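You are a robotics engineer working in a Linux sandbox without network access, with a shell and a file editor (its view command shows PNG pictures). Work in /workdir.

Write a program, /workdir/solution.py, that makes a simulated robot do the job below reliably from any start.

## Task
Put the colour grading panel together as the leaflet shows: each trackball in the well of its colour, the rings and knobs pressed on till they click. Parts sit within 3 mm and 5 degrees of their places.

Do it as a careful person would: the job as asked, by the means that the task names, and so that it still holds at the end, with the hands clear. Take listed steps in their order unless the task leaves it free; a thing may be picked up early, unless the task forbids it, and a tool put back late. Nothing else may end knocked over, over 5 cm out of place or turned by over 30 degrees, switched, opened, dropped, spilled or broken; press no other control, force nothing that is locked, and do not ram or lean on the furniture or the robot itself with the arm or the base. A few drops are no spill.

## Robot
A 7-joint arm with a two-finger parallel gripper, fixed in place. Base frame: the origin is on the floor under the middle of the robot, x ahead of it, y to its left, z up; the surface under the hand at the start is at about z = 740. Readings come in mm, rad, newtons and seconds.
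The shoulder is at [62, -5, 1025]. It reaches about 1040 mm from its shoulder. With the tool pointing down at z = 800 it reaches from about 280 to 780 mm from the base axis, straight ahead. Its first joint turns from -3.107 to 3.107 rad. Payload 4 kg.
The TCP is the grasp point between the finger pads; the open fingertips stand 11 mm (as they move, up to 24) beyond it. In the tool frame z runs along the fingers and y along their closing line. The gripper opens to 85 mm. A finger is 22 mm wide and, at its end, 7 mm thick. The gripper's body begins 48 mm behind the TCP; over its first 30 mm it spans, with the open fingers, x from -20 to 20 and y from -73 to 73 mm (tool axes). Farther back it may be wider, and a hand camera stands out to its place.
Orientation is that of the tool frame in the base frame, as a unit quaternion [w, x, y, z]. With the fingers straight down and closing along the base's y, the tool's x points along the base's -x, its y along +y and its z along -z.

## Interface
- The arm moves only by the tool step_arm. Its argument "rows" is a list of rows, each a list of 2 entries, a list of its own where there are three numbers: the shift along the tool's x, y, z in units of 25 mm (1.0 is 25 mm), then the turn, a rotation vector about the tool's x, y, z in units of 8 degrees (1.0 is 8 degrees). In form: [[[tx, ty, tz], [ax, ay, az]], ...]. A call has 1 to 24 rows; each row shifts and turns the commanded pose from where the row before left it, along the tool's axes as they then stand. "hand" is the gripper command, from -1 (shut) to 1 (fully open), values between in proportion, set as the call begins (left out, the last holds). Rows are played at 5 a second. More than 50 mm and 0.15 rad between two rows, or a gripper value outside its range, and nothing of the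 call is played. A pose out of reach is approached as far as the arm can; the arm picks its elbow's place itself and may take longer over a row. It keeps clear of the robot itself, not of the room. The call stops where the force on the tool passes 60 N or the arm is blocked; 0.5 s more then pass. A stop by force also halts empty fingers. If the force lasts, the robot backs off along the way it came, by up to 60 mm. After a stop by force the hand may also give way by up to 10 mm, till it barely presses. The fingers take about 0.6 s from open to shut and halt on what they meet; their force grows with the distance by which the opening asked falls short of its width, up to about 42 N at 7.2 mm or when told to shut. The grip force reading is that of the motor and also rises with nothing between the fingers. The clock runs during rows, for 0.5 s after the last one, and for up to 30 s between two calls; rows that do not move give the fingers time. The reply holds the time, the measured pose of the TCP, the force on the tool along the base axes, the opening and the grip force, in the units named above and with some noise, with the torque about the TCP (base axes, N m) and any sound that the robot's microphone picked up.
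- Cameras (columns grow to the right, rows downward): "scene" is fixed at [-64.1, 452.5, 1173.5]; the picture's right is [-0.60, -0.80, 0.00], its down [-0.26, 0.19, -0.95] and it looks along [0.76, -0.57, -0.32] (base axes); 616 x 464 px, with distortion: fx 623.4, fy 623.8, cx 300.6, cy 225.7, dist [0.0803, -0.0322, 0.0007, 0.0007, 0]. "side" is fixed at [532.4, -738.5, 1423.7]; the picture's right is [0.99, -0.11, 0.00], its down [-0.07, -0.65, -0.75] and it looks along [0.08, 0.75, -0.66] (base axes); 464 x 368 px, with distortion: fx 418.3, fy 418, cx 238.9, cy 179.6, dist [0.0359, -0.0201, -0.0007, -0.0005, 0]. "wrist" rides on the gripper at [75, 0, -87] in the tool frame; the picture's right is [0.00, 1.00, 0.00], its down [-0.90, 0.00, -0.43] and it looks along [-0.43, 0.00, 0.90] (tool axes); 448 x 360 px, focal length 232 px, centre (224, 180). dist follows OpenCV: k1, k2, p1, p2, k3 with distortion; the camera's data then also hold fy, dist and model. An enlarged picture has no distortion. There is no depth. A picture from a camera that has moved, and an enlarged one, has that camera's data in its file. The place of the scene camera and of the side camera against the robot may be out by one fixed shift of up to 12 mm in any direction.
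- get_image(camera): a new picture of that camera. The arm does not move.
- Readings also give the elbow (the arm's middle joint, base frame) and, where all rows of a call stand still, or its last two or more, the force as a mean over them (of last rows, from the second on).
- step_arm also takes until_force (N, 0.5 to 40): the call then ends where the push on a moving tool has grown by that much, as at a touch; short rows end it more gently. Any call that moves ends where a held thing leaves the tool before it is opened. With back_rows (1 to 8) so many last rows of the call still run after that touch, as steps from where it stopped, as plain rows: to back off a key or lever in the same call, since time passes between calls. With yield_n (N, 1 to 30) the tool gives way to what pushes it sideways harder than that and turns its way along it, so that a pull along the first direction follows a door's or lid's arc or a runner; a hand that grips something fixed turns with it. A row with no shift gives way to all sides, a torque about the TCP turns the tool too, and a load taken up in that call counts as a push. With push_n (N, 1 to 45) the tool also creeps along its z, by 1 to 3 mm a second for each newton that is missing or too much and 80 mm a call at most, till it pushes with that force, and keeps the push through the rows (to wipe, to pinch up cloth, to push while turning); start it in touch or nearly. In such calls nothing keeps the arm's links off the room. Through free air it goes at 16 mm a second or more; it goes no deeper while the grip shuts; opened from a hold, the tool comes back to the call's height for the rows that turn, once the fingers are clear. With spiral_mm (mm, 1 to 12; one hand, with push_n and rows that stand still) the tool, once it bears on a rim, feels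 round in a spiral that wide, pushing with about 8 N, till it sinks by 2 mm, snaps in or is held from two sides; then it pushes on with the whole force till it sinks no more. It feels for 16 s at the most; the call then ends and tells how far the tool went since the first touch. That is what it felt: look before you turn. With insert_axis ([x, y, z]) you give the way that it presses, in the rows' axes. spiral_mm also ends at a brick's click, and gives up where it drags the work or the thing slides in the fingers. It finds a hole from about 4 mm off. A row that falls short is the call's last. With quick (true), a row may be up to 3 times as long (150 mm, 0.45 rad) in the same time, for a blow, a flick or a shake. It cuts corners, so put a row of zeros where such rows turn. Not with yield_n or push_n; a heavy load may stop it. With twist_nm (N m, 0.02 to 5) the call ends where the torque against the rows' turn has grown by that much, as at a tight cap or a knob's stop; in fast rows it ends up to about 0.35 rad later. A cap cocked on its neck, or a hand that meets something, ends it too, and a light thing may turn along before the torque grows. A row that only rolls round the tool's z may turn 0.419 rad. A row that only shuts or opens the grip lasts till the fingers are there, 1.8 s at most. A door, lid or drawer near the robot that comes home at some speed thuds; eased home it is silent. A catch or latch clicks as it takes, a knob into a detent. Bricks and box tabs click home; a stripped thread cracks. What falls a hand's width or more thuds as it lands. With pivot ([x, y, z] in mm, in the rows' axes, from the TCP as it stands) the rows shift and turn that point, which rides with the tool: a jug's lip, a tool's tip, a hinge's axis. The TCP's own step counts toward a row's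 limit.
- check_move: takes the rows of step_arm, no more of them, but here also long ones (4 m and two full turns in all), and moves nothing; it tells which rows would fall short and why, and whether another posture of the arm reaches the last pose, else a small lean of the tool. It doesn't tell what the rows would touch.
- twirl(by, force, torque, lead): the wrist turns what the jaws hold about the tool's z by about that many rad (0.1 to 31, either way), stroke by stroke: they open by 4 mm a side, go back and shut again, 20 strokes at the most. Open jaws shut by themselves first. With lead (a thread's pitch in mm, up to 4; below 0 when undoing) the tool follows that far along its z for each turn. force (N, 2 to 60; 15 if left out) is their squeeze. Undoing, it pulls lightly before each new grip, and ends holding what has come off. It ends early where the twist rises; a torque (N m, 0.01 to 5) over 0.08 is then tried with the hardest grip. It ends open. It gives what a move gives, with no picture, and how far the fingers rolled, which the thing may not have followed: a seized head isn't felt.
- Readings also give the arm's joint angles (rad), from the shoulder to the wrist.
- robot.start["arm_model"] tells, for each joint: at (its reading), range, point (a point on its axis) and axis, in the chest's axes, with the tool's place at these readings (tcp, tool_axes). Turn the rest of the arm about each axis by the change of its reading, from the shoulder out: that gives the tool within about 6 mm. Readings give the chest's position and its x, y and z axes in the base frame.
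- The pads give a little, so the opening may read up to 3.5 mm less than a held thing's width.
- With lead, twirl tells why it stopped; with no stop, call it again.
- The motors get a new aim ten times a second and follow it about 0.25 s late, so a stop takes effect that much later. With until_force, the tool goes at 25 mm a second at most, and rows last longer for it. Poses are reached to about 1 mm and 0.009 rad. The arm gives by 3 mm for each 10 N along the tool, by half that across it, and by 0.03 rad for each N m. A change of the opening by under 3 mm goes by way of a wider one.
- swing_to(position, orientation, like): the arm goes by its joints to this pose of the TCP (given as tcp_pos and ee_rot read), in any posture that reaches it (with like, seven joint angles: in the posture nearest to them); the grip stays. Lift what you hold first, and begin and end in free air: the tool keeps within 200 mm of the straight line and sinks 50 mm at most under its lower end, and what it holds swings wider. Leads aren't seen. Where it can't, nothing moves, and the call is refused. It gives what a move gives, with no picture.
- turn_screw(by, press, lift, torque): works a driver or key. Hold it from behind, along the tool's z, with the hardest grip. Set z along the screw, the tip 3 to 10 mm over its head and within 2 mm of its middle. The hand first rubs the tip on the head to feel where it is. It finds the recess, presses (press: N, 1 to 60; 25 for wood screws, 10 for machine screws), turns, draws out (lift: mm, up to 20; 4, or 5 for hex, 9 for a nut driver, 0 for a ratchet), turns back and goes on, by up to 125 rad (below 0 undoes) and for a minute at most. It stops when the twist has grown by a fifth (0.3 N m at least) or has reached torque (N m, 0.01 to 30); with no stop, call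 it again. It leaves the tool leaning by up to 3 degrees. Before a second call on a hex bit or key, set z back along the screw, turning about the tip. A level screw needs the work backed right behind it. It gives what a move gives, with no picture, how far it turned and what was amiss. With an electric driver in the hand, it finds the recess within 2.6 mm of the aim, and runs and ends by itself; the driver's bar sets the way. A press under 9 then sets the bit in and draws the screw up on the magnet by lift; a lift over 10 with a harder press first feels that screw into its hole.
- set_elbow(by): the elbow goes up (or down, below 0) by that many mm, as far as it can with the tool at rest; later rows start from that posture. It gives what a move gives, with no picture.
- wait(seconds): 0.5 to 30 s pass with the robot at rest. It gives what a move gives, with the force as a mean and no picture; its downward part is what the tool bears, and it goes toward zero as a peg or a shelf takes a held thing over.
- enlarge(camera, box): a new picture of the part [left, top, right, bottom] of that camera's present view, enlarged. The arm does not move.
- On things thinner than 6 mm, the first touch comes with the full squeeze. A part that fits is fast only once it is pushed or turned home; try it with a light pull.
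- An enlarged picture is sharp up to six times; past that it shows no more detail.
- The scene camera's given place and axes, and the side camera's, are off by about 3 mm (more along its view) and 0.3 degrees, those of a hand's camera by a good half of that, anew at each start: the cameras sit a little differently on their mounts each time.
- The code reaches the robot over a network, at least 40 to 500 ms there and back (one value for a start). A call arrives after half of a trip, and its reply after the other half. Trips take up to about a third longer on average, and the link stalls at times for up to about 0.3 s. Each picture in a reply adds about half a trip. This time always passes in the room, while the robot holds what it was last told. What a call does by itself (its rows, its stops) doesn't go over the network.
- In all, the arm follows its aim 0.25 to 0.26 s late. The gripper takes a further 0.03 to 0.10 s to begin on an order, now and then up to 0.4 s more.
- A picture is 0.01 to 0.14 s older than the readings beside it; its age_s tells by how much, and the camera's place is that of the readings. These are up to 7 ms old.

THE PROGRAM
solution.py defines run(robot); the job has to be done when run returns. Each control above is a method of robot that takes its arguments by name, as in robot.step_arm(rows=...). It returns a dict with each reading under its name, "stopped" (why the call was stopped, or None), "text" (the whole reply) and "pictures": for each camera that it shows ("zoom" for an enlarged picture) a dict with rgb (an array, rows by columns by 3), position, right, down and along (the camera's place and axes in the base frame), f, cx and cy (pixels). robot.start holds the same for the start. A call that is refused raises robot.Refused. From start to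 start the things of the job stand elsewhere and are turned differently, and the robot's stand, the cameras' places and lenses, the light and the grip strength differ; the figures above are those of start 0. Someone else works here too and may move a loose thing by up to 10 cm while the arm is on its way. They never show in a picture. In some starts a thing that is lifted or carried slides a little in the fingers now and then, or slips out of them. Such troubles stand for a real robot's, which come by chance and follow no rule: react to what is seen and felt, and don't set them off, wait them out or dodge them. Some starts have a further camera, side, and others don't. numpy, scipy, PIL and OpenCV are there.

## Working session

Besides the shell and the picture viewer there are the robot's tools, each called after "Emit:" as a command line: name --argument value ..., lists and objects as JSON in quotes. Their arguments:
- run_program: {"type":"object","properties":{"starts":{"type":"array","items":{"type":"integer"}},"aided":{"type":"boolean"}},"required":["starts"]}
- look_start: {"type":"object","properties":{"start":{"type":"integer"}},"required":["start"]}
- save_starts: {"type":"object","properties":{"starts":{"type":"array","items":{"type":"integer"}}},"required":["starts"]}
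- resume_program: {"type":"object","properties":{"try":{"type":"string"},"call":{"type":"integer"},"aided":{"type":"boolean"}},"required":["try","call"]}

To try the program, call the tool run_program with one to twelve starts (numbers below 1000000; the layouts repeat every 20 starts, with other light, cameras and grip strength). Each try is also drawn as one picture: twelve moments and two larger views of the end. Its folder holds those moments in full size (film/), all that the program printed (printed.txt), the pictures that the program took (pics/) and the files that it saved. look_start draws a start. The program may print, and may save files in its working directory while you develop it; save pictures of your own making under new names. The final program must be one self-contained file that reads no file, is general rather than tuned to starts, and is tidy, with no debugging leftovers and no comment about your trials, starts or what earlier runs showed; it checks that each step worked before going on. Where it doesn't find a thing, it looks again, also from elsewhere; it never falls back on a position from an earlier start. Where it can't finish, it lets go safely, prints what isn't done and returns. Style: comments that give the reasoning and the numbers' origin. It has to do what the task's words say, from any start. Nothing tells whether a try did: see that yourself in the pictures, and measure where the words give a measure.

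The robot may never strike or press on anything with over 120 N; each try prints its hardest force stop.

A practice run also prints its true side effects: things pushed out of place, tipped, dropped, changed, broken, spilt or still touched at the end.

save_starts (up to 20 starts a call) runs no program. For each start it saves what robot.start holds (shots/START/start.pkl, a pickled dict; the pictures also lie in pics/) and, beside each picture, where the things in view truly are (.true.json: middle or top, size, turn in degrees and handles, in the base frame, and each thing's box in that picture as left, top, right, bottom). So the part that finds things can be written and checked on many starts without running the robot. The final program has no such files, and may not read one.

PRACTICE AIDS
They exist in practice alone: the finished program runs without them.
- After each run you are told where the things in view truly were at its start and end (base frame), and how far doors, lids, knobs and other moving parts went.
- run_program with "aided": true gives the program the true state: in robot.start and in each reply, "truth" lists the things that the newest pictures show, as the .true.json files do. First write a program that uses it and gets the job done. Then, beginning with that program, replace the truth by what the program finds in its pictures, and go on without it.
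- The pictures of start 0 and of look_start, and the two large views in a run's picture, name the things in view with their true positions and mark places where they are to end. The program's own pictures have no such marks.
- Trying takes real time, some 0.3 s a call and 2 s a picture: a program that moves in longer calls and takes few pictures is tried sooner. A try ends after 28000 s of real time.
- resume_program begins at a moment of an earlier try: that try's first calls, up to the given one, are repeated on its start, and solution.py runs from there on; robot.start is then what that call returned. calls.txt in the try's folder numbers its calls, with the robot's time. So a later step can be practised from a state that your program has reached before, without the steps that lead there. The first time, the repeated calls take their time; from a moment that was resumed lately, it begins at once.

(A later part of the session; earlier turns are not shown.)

View /workdir/v/show.png

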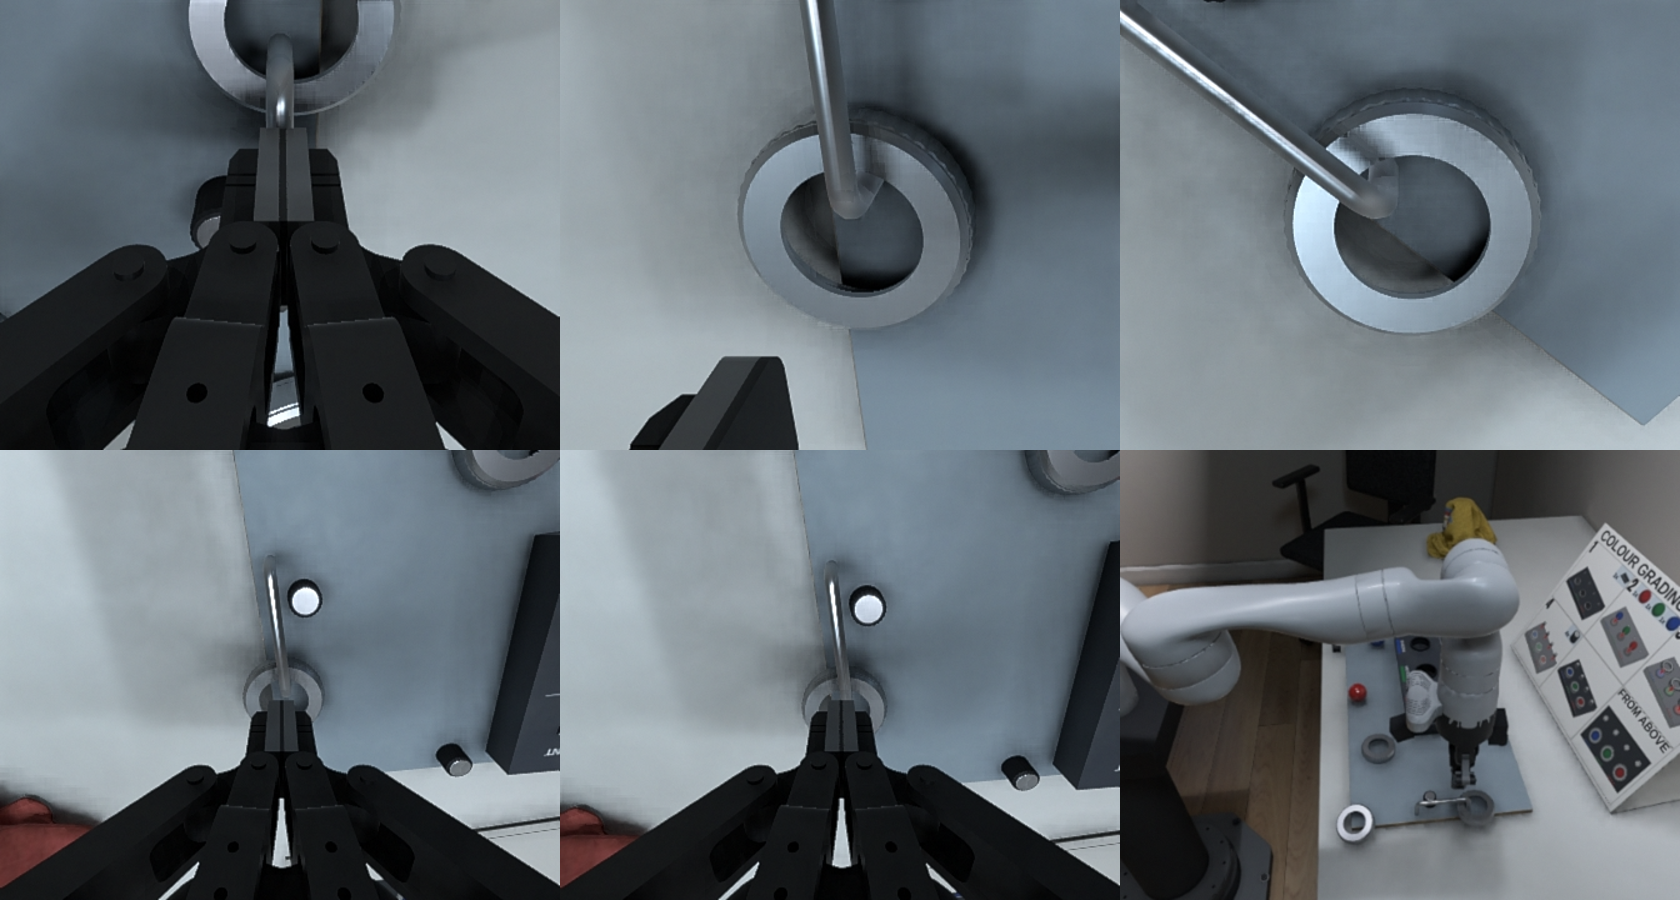

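View /workdir/runs/029_start126/film.png

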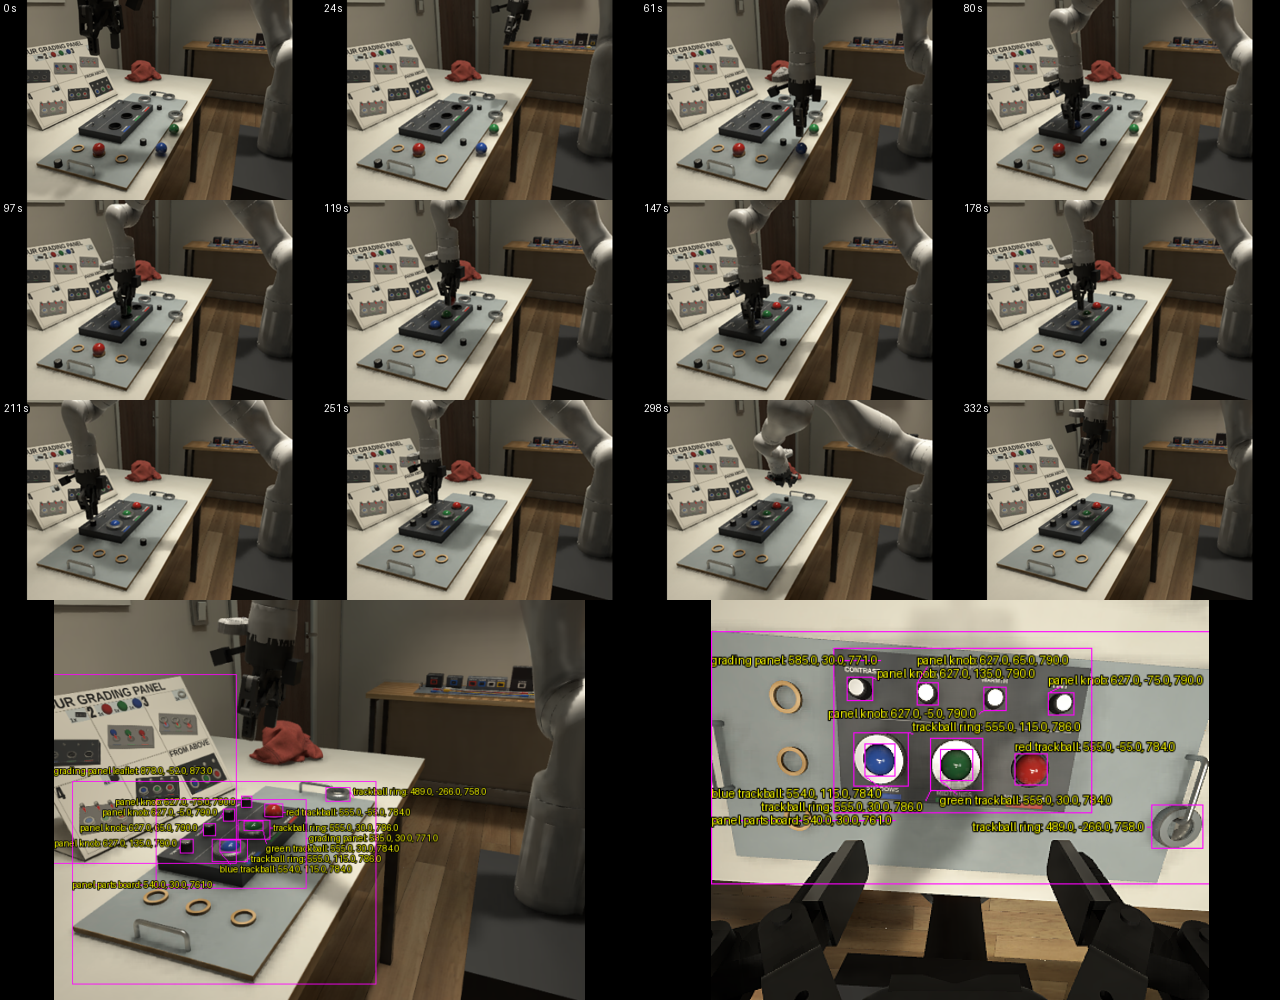

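Emit:
run_program --starts '[130,131,132,133,134,135,136,137,138,139]'

```text
start 130: the program ran to its end; ended at 410 s after 252 calls; force stops 0; side effects: none; picture: runs/030_start130/film.png
truly, at the start (base frame, mm): blue trackball middle [712.0, -87.0, 758.0], turned -71.0 degrees; green trackball middle [667.0, 75.0, 769.0], turned -31.0 degrees; red trackball middle [402.0, -18.0, 769.0], turned 90.0 degrees; trackball ring middle [618.0, -424.0, 757.0], turned 141.0 degrees; trackball ring middle [380.0, -326.0, 753.0], turned 13.0 degrees; trackball ring middle [662.0, -328.0, 758.0], turned 173.0 degrees; panel knob middle [379.0, 51.0, 750.0], turned 89.0 degrees; panel knob middle [500.0, 56.0, 760.0], turned -118.0 degrees; panel knob middle [462.0, -273.0, 760.0], turned 80.0 degrees; panel knob middle [717.0, -34.0, 749.0], turned -33.0 degrees
truly, at the end (base frame, mm): blue trackball middle [555.0, -35.0, 784.0], turned -41.0 degrees; green trackball middle [555.0, -120.0, 784.0], turned -102.0 degrees; red trackball middle [555.0, -204.0, 784.0], turned 69.0 degrees; trackball ring middle [555.0, -205.0, 786.0], turned 127.0 degrees; trackball ring middle [555.0, -120.0, 786.0], turned 32.0 degrees; trackball ring middle [555.0, -35.0, 786.0], turned -126.0 degrees; panel knob middle [627.0, -225.0, 790.0], turned -65.0 degrees; panel knob middle [627.0, -85.0, 790.0], turned -128.0 degrees; panel knob middle [627.0, -155.0, 790.0], turned 89.0 degrees; panel knob middle [627.0, -15.0, 790.0], turned -54.0 degrees; grading panel middle [585.0, -120.0, 771.0], turned -90.0 degrees; panel parts board middle [540.0, -120.0, 761.0], turned -90.0 degrees; grading panel leaflet middle [866.0, -146.0, 873.0], turned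 -95.0 degrees
The panel is together.

start 131: the program ran to its end; ended at 374 s after 246 calls; force stops 0; side effects: none; picture: runs/030_start131/film.png
truly, at the start (base frame, mm): blue trackball middle [797.0, 206.0, 758.0], turned 176.0 degrees; green trackball middle [708.0, 299.0, 769.0], turned -99.0 degrees; red trackball middle [518.0, 310.0, 769.0], turned 65.0 degrees; trackball ring middle [546.0, -277.0, 756.0], turned 49.0 degrees; trackball ring middle [543.0, -175.0, 758.0], turned 45.0 degrees; trackball ring middle [723.0, -211.0, 758.0], turned -87.0 degrees; panel knob middle [507.0, 169.0, 760.0], turned -115.0 degrees; panel knob middle [465.0, 129.0, 749.0], turned 4.0 degrees; panel knob middle [480.0, -17.0, 749.0], turned -69.0 degrees; panel knob middle [472.0, 246.0, 750.0], turned -82.0 degrees; panel parts board middle [640.0, 30.0, 761.0], turned -90.0 degrees; grading panel middle [685.0, 30.0, 771.0], turned -90.0 degrees
truly, at the end (base frame, mm): blue trackball middle [655.0, 115.0, 784.0], turned -175.0 degrees; green trackball middle [655.0, 30.0, 784.0], turned -118.0 degrees; red trackball middle [655.0, -55.0, 784.0], turned 34.0 degrees; trackball ring middle [655.0, -55.0, 786.0], turned 111.0 degrees; trackball ring middle [655.0, 115.0, 786.0], turned 75.0 degrees; trackball ring middle [655.0, 30.0, 786.0], turned -67.0 degrees; panel knob middle [727.0, 135.0, 790.0], turned -125.0 degrees; panel knob middle [727.0, -5.0, 790.0], turned -16.0 degrees; panel knob middle [727.0, 65.0, 790.0], turned -61.0 degrees; panel knob middle [727.0, -75.0, 790.0], turned -9.0 degrees; grading panel middle [685.0, 30.0, 771.0], turned -90.0 degrees; panel parts board middle [640.0, 30.0, 761.0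], turned -90.0 degrees; grading panel leaflet middle [975.0, -50.0, 873.0], turned -80.0 degrees
The panel is together.

start 132: the program ran to its end; ended at 418 s after 244 calls; force stops 0; side effects: none; picture: runs/030_start132/film.png
truly, at the start (base frame, mm): blue trackball middle [529.0, -9.0, 758.0], turned -77.0 degrees; green trackball middle [558.0, -222.0, 769.0], turned 152.0 degrees; red trackball middle [711.0, 146.0, 769.0], turned 180.0 degrees; trackball ring middle [585.0, -416.0, 758.0], turned -74.0 degrees; trackball ring middle [770.0, -416.0, 758.0], turned 1.0 degrees; trackball ring middle [847.0, -328.0, 754.0], turned 159.0 degrees; panel knob middle [615.0, -265.0, 760.0], turned 40.0 degrees; panel knob middle [587.0, -158.0, 760.0], turned -67.0 degrees; panel knob middle [571.0, 143.0, 760.0], turned -80.0 degrees; panel knob middle [766.0, 83.0, 760.0], turned 141.0 degrees
truly, at the end (base frame, mm): blue trackball middle [705.0, -35.0, 784.0], turned -77.0 degrees; green trackball middle [705.0, -120.0, 784.0], turned 162.0 degrees; red trackball middle [705.0, -205.0, 784.0], turned 75.0 degrees; trackball ring middle [705.0, -120.0, 786.0], turned -44.0 degrees; trackball ring middle [705.0, -35.0, 786.0], turned 31.0 degrees; trackball ring middle [705.0, -205.0, 786.0], turned 131.0 degrees; panel knob middle [777.0, -155.0, 790.0], turned 61.0 degrees; panel knob middle [777.0, -85.0, 790.0], turned -57.0 degrees; panel knob middle [777.0, -225.0, 790.0], turned -121.0 degrees; panel knob middle [777.0, -15.0, 790.0], turned 132.0 degrees; grading panel middle [735.0, -120.0, 771.0], turned -90.0 degrees; panel parts board middle [690.0, -120.0, 761.0], turned -90.0 degrees; grading panel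 leaflet middle [985.0, -48.0, 873.0], turned -83.0 degrees
Trying again: the ring slipped out.
The panel is together.

start 133: the program ran to its end; ended at 507 s after 256 calls; force stops 0; side effects: none; picture: runs/030_start133/film.png
truly, at the start (base frame, mm): blue trackball middle [681.0, 199.0, 769.0], turned -178.0 degrees; green trackball middle [555.0, 80.0, 769.0], turned 149.0 degrees; red trackball middle [505.0, 242.0, 769.0], turned -48.0 degrees; trackball ring middle [523.0, -143.0, 758.0], turned 122.0 degrees; trackball ring middle [525.0, -49.0, 758.0], turned -50.0 degrees; trackball ring middle [714.0, -278.0, 755.0], turned -129.0 degrees; panel knob middle [514.0, -214.0, 760.0], turned 29.0 degrees; panel knob middle [532.0, 25.0, 760.0], turned -149.0 degrees; panel knob middle [815.0, 137.0, 749.0], turned -81.0 degrees; panel knob middle [476.0, 91.0, 750.0], turned -97.0 degrees; panel parts board middle [640.0, 30.0, 761.0], turned -90.0 degrees; grading panel middle [685.0, 30.0, 771.0], turned -90.0 degrees
truly, at the end (base frame, mm): blue trackball middle [655.0, 115.0, 784.0], turned 122.0 degrees; green trackball middle [655.0, 31.0, 784.0], turned 139.0 degrees; red trackball middle [655.0, -54.0, 784.0], turned -80.0 degrees; trackball ring middle [655.0, 30.0, 786.0], turned 142.0 degrees; trackball ring middle [655.0, 115.0, 786.0], turned -30.0 degrees; trackball ring middle [655.0, -55.0, 786.0], turned -97.0 degrees; panel knob middle [727.0, -5.0, 790.0], turned 49.0 degrees; panel knob middle [727.0, 65.0, 790.0], turned -136.0 degrees; panel knob middle [727.0, 135.0, 790.0], turned -70.0 degrees; panel knob middle [727.0, -75.0, 790.0], turned 110.0 degrees; grading panel middle [685.0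, 30.0, 771.0], turned -90.0 degrees; panel parts board middle [640.0, 30.0, 761.0], turned -90.0 degrees; grading panel leaflet middle [981.0, 48.0, 873.0], turned -98.0 degrees
The panel is together.

start 134: the program ran to its end; ended at 328 s after 205 calls; force stops 0; side effects: none; picture: runs/030_start134/film.png
truly, at the start (base frame, mm): blue trackball middle [648.0, 241.0, 769.0], turned 69.0 degrees; green trackball middle [712.0, 280.0, 769.0], turned 16.0 degrees; red trackball middle [586.0, 86.0, 769.0], turned -115.0 degrees; trackball ring middle [488.0, -286.0, 754.0], turned -40.0 degrees; trackball ring middle [594.0, -319.0, 758.0], turned -36.0 degrees; trackball ring middle [791.0, -264.0, 755.0], turned 137.0 degrees; panel knob middle [513.0, -46.0, 760.0], turned -37.0 degrees; panel knob middle [529.0, 108.0, 760.0], turned 118.0 degrees; panel knob middle [472.0, 209.0, 749.0], turned -113.0 degrees; panel knob middle [468.0, 137.0, 749.0], turned -177.0 degrees
truly, at the end (base frame, mm): blue trackball middle [655.0, 65.0, 784.0], turned -1.0 degrees; green trackball middle [655.0, -20.0, 784.0], turned -5.0 degrees; red trackball middle [655.0, -104.0, 784.0], turned -113.0 degrees; trackball ring middle [655.0, -20.0, 786.0], turned -9.0 degrees; trackball ring middle [594.0, -319.0, 758.0], turned -36.0 degrees; trackball ring middle [655.0, 65.0, 786.0], turned -162.0 degrees; panel knob middle [727.0, 15.0, 790.0], turned -27.0 degrees; panel knob middle [727.0, 85.0, 790.0], turned 118.0 degrees; panel knob middle [727.0, -125.0, 790.0], turned -153.0 degrees; panel knob middle [727.0, -55.0, 790.0], turned 164.0 degrees; grading panel middle [685.0, -20.0, 771.0], turned -90.0 degrees; panel parts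 board middle [640.0, -20.0, 761.0], turned -90.0 degrees; grading panel leaflet middle [905.0, 28.0, 873.0], turned -93.0 degrees
Giving up: a ring is threaded on a closed handle of the board.
Not done: ring.

start 135: the program ran to its end; ended at 373 s after 248 calls; force stops 0; side effects: none; picture: runs/030_start135/film.png
truly, at the start (base frame, mm): blue trackball middle [512.0, -109.0, 769.0], turned -22.0 degrees; green trackball middle [420.0, -40.0, 758.0], turned -85.0 degrees; red trackball middle [567.0, 244.0, 769.0], turned -75.0 degrees; trackball ring middle [480.0, -301.0, 758.0], turned 83.0 degrees; trackball ring middle [497.0, -208.0, 758.0], turned -100.0 degrees; trackball ring middle [673.0, -327.0, 756.0], turned 128.0 degrees; panel knob middle [559.0, -222.0, 760.0], turned -47.0 degrees; panel knob middle [727.0, 221.0, 760.0], turned 23.0 degrees; panel knob middle [437.0, -128.0, 749.0], turned 80.0 degrees; panel knob middle [429.0, 64.0, 750.0], turned -93.0 degrees; panel parts board middle [590.0, -20.0, 761.0], turned -90.0 degrees; grading panel middle [635.0, -20.0, 771.0], turned -90.0 degrees
truly, at the end (base frame, mm): blue trackball middle [605.0, 65.0, 784.0], turned -2.0 degrees; green trackball middle [605.0, -20.0, 784.0], turned -76.0 degrees; red trackball middle [605.0, -104.0, 784.0], turned -165.0 degrees; trackball ring middle [605.0, -20.0, 786.0], turned 113.0 degrees; trackball ring middle [605.0, 65.0, 786.0], turned -70.0 degrees; trackball ring middle [605.0, -105.0, 786.0], turned 157.0 degrees; panel knob middle [677.0, 15.0, 790.0], turned -28.0 degrees; panel knob middle [677.0, 85.0, 790.0], turned 34.0 degrees; panel knob middle [677.0, -55.0, 790.0], turned 79.0 degrees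; panel knob middle [677.0, -125.0, 790.0], turned 121.0 degrees; grading panel middle [635.0, -20.0, 771.0], turned -90.0 degrees; panel parts board middle [590.0, -20.0, 761.0], turned -90.0 degrees; grading panel leaflet middle [917.0, -88.0, 873.0], turned -87.0 degrees
The panel is together.

start 136: the program ran to its end; ended at 467 s after 253 calls; force stops 0; side effects: none; picture: runs/030_start136/film.png
truly, at the start (base frame, mm): blue trackball middle [731.0, 246.0, 769.0], turned -73.0 degrees; green trackball middle [619.0, 260.0, 769.0], turned -56.0 degrees; red trackball middle [580.0, -62.0, 769.0], turned 35.0 degrees; trackball ring middle [577.0, -305.0, 758.0], turned -142.0 degrees; trackball ring middle [699.0, -291.0, 758.0], turned 61.0 degrees; trackball ring middle [845.0, -270.0, 754.0], turned 4.0 degrees; panel knob middle [511.0, -49.0, 749.0], turned 160.0 degrees; panel knob middle [523.0, 126.0, 749.0], turned 155.0 degrees; panel knob middle [527.0, -214.0, 749.0], turned 128.0 degrees; panel knob middle [520.0, 166.0, 749.0], turned -155.0 degrees
truly, at the end (base frame, mm): blue trackball middle [705.0, 65.0, 784.0], turned -13.0 degrees; green trackball middle [705.0, -19.0, 784.0], turned -89.0 degrees; red trackball middle [705.0, -105.0, 784.0], turned 37.0 degrees; trackball ring middle [705.0, -20.0, 786.0], turned -119.0 degrees; trackball ring middle [705.0, 65.0, 786.0], turned 160.0 degrees; trackball ring middle [705.0, -105.0, 786.0], turned 24.0 degrees; panel knob middle [777.0, 15.0, 790.0], turned 131.0 degrees; panel knob middle [777.0, 85.0, 790.0], turned 124.0 degrees; panel knob middle [777.0, -55.0, 790.0], turned 128.0 degrees; panel knob middle [777.0, -125.0, 790.0], turned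 -176.0 degrees; grading panel middle [735.0, -20.0, 771.0], turned -90.0 degrees; panel parts board middle [690.0, -20.0, 761.0], turned -90.0 degrees; grading panel leaflet middle [1032.0, 56.0, 873.0], turned -110.0 degrees
The panel is together.

start 137: the program ran to its end; ended at 412 s after 258 calls; force stops 0; side effects: none; picture: runs/030_start137/film.png
truly, at the start (base frame, mm): blue trackball middle [547.0, 76.0, 769.0], turned -120.0 degrees; green trackball middle [676.0, 103.0, 769.0], turned -14.0 degrees; red trackball middle [478.0, 123.0, 769.0], turned -2.0 degrees; trackball ring middle [513.0, -408.0, 758.0], turned 89.0 degrees; trackball ring middle [446.0, -320.0, 757.0], turned 50.0 degrees; trackball ring middle [745.0, -384.0, 754.0], turned 33.0 degrees; panel knob middle [471.0, 68.0, 760.0], turned 3.0 degrees; panel knob middle [755.0, -9.0, 749.0], turned 70.0 degrees; panel knob middle [425.0, -204.0, 749.0], turned 0.0 degrees; panel knob middle [431.0, -112.0, 750.0], turned -82.0 degrees; panel parts board middle [590.0, -170.0, 761.0], turned -90.0 degrees; grading panel middle [635.0, -170.0, 771.0], turned -90.0 degrees
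truly, at the end (base frame, mm): blue trackball middle [605.0, -85.0, 784.0], turned -160.0 degrees; green trackball middle [605.0, -170.0, 784.0], turned -44.0 degrees; red trackball middle [605.0, -255.0, 784.0], turned -42.0 degrees; trackball ring middle [605.0, -170.0, 786.0], turned 107.0 degrees; trackball ring middle [605.0, -85.0, 786.0], turned 68.0 degrees; trackball ring middle [605.0, -255.0, 786.0], turned 65.0 degrees; panel knob middle [677.0, -205.0, 790.0], turned -27.0 degrees; panel knob middle [677.0, -65.0, 790.0], turned 60.0 degrees; panel knob middle [677.0, -135.0, 790.0], turned 11.0 degrees; panel knob middle [677.0, -275.0, 790.0], turned -159.0 degrees; grading panel middle [635.0, -170.0, 771.0], turned -90.0 degrees; panel parts board middle [590.0, -170.0, 761.0], turned -90.0 degrees; grading panel leaflet middle [923.0, -273.0, 873.0], turned -90.0 degrees
The panel is together.

start 138: the program ran to its end; ended at 350 s after 224 calls; force stops 0; side effects: none; picture: runs/030_start138/film.png
truly, at the start (base frame, mm): blue trackball middle [664.0, 135.0, 769.0], turned -83.0 degrees; green trackball middle [478.0, 146.0, 769.0], turned -109.0 degrees; red trackball middle [709.0, 14.0, 758.0], turned 149.0 degrees; trackball ring middle [407.0, -279.0, 758.0], turned 90.0 degrees; trackball ring middle [441.0, -167.0, 758.0], turned -91.0 degrees; trackball ring middle [612.0, -418.0, 758.0], turned -94.0 degrees; panel knob middle [402.0, 105.0, 760.0], turned 25.0 degrees; panel knob middle [412.0, -105.0, 760.0], turned 35.0 degrees; panel knob middle [642.0, -360.0, 760.0], turned 37.0 degrees; panel knob middle [729.0, -264.0, 749.0], turned -81.0 degrees
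truly, at the end (base frame, mm): blue trackball middle [555.0, -35.0, 784.0], turned -83.0 degrees; green trackball middle [555.0, -120.0, 784.0], turned -137.0 degrees; red trackball middle [555.0, -204.0, 784.0], turned 99.0 degrees; trackball ring middle [555.0, -120.0, 786.0], turned 119.0 degrees; trackball ring middle [555.0, -35.0, 786.0], turned -71.0 degrees; trackball ring middle [555.0, -205.0, 786.0], turned -64.0 degrees; panel knob middle [627.0, -225.0, 790.0], turned -16.0 degrees; panel knob middle [627.0, -15.0, 790.0], turned 56.0 degrees; panel knob middle [627.0, -155.0, 790.0], turned 58.0 degrees; panel knob middle [627.0, -85.0, 790.0], turned -70.0 degrees; grading panel middle [585.0, -120.0, 771.0], turned -90.0 degrees; panel parts board middle [540.0, -120.0, 761.0], turned -90.0 degrees; grading panel leaflet middle [878.0, -99.0, 873.0], turned -97.0 degrees
The panel is together.

start 139: the program ran to its end; ended at 407 s after 253 calls; force stops 0; side effects: none; picture: runs/030_start139/film.png
truly, at the start (base frame, mm): blue trackball middle [713.0, 177.0, 769.0], turned -137.0 degrees; green trackball middle [806.0, 117.0, 758.0], turned 22.0 degrees; red trackball middle [513.0, 83.0, 769.0], turned 174.0 degrees; trackball ring middle [534.0, -354.0, 758.0], turned -27.0 degrees; trackball ring middle [717.0, -280.0, 758.0], turned 175.0 degrees; trackball ring middle [537.0, -160.0, 758.0], turned 54.0 degrees; panel knob middle [749.0, 135.0, 760.0], turned -136.0 degrees; panel knob middle [474.0, -31.0, 750.0], turned -82.0 degrees; panel knob middle [826.0, -2.0, 749.0], turned 104.0 degrees; panel knob middle [481.0, 131.0, 749.0], turned -115.0 degrees; panel parts board middle [640.0, -70.0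, 761.0], turned -90.0 degrees; grading panel middle [685.0, -70.0, 771.0], turned -90.0 degrees
truly, at the end (base frame, mm): blue trackball middle [655.0, 15.0, 784.0], turned -157.0 degrees; green trackball middle [656.0, -70.0, 784.0], turned 13.0 degrees; red trackball middle [655.0, -155.0, 784.0], turned 154.0 degrees; trackball ring middle [655.0, -155.0, 786.0], turned 2.0 degrees; trackball ring middle [655.0, -70.0, 786.0], turned -175.0 degrees; trackball ring middle [655.0, 15.0, 786.0], turned 74.0 degrees; panel knob middle [727.0, 35.0, 790.0], turned -146.0 degrees; panel knob middle [727.0, -175.0, 790.0], turned 114.0 degrees; panel knob middle [727.0, -35.0, 790.0], turned 105.0 degrees; panel knob middle [727.0, -105.0, 790.0], turned -124.0 degrees; grading panel middle [685.0, -70.0, 771.0], turned -90.0 degrees; panel parts board middle [640.0, -70.0, 761.0], turned -90.0 degrees; grading panel leaflet middle [963.0, -155.0, 873.0], turned -87.0 degrees
The panel is together.
```

View /workdir/runs/030_start132/film.png

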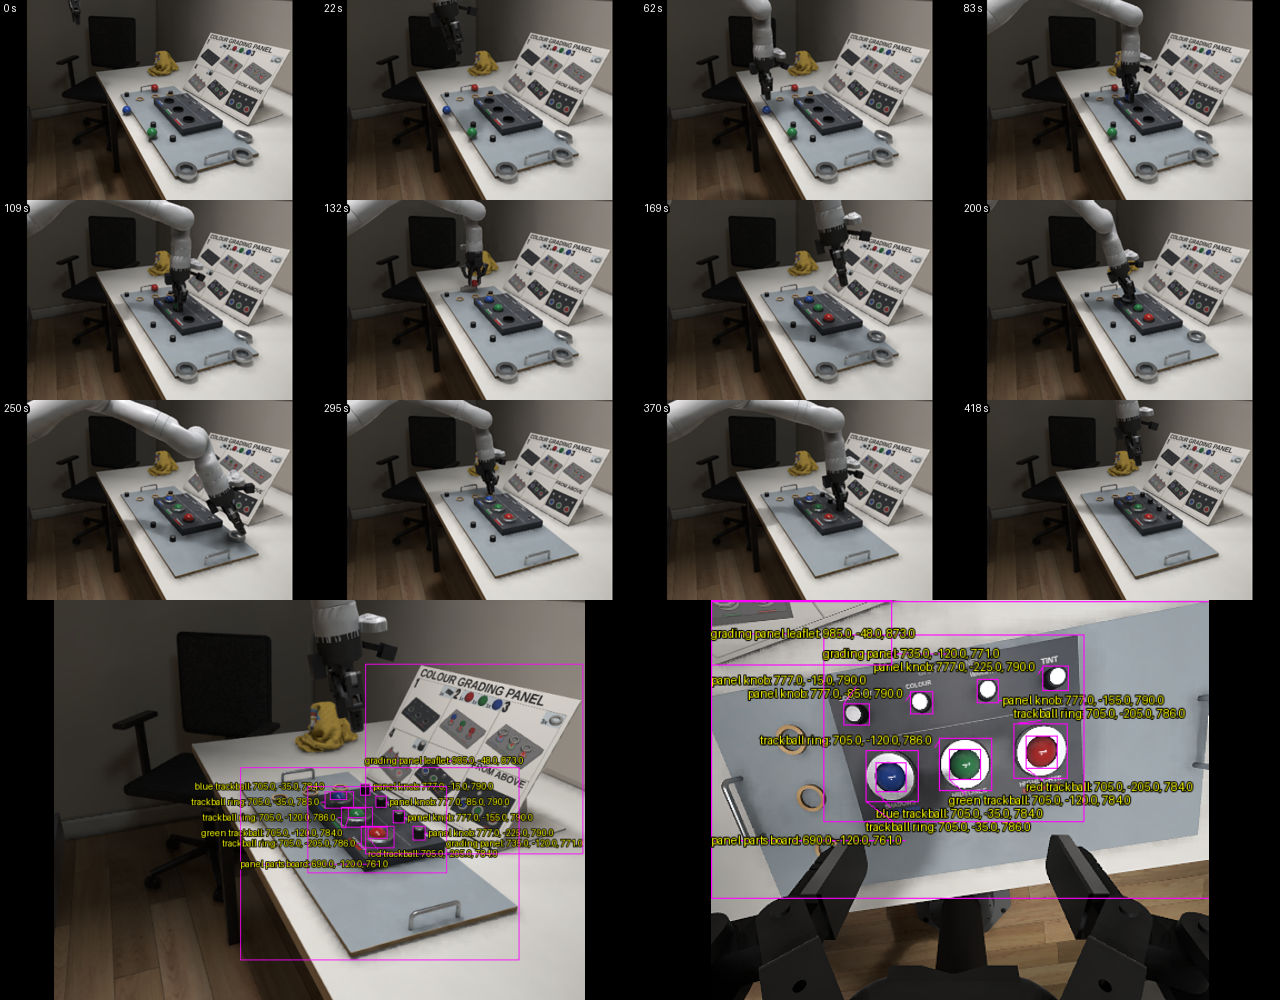

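View /workdir/runs/029_start123/film.png

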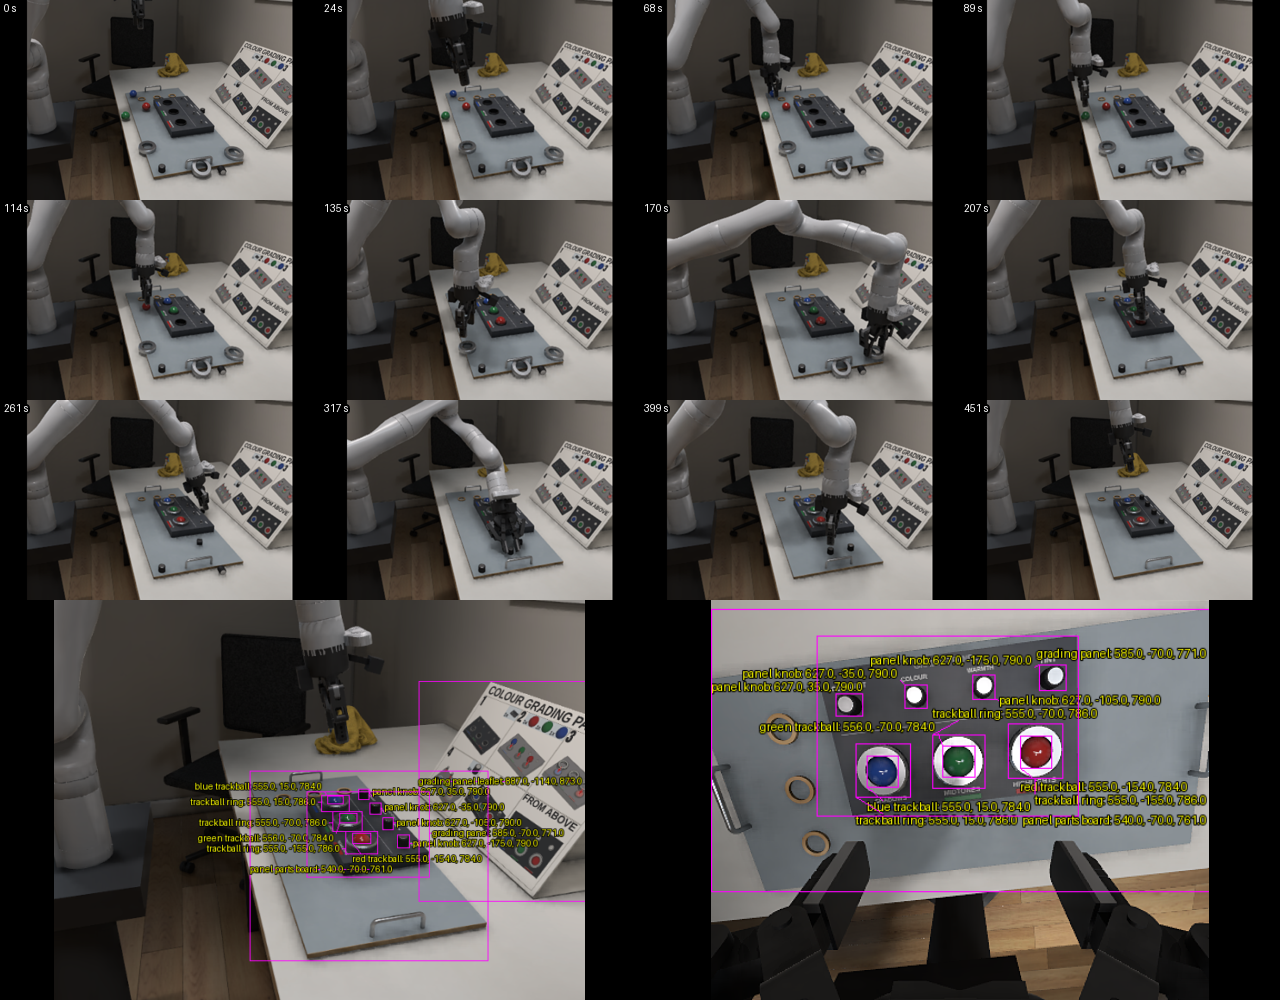

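```bash
cd /workdir && cmp solution.py runs/030_start139/solution.py && echo same && head -5 runs/030_start132/calls.txt | cut -c1-200; for d in runs/029_start* runs/030_start*; do echo "$d thud=$(grep -ci thud $d/calls.txt) left=$(grep -ci 'left the tool' $d/calls.txt) snap=$(grep -ci snap $d/calls.txt) | $(tr '\n' ' ' < $d/printed.txt)"; done; grep -n -i "left the tool" runs/030_start132/calls.txt | cut -c1-300
```

```text
same
1 8.1 s swing_to
2 8.3 s enlarge
3 16.4 s step_arm
4 16.6 s enlarge
5 19.3 s step_arm
runs/029_start120 thud=0 left=0 snap=0 | Giving up: a ring is threaded on a closed handle of the board. Not done: ring. 
runs/029_start121 thud=0 left=0 snap=0 | The panel is together. 
runs/029_start122 thud=0 left=0 snap=0 | The panel is together. 
runs/029_start123 thud=0 left=0 snap=0 | Trying again: the knob sits too badly in the fingers. The panel is together. 
runs/029_start124 thud=0 left=0 snap=0 | The panel is together. 
runs/029_start125 thud=0 left=0 snap=0 | The panel is together. 
runs/029_start126 thud=0 left=0 snap=0 | Giving up: a ring is threaded on a closed handle of the board. Not done: ring. 
runs/029_start127 thud=0 left=0 snap=0 | The panel is together. 
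runs/029_start128 thud=0 left=0 snap=0 | Giving up: a ring is threaded on a closed handle of the board. Not done: ring. 
runs/029_start129 thud=0 left=0 snap=0 | The panel is together. 
runs/030_start130 thud=0 left=0 snap=0 | The panel is together. 
runs/030_start131 thud=0 left=0 snap=0 | The panel is together. 
runs/030_start132 thud=0 left=0 snap=0 | Trying again: the ring slipped out. The panel is together. 
runs/030_start133 thud=0 left=0 snap=0 | The panel is together. 
runs/030_start134 thud=0 left=0 snap=0 | Giving up: a ring is threaded on a closed handle of the board. Not done: ring. 
runs/030_start135 thud=0 left=0 snap=0 | The panel is together. 
runs/030_start136 thud=0 left=0 snap=0 | The panel is together. 
runs/030_start137 thud=0 left=0 snap=0 | The panel is together. 
runs/030_start138 thud=0 left=0 snap=0 | The panel is together. 
runs/030_start139 thud=0 left=0 snap=0 | The panel is together. 
```

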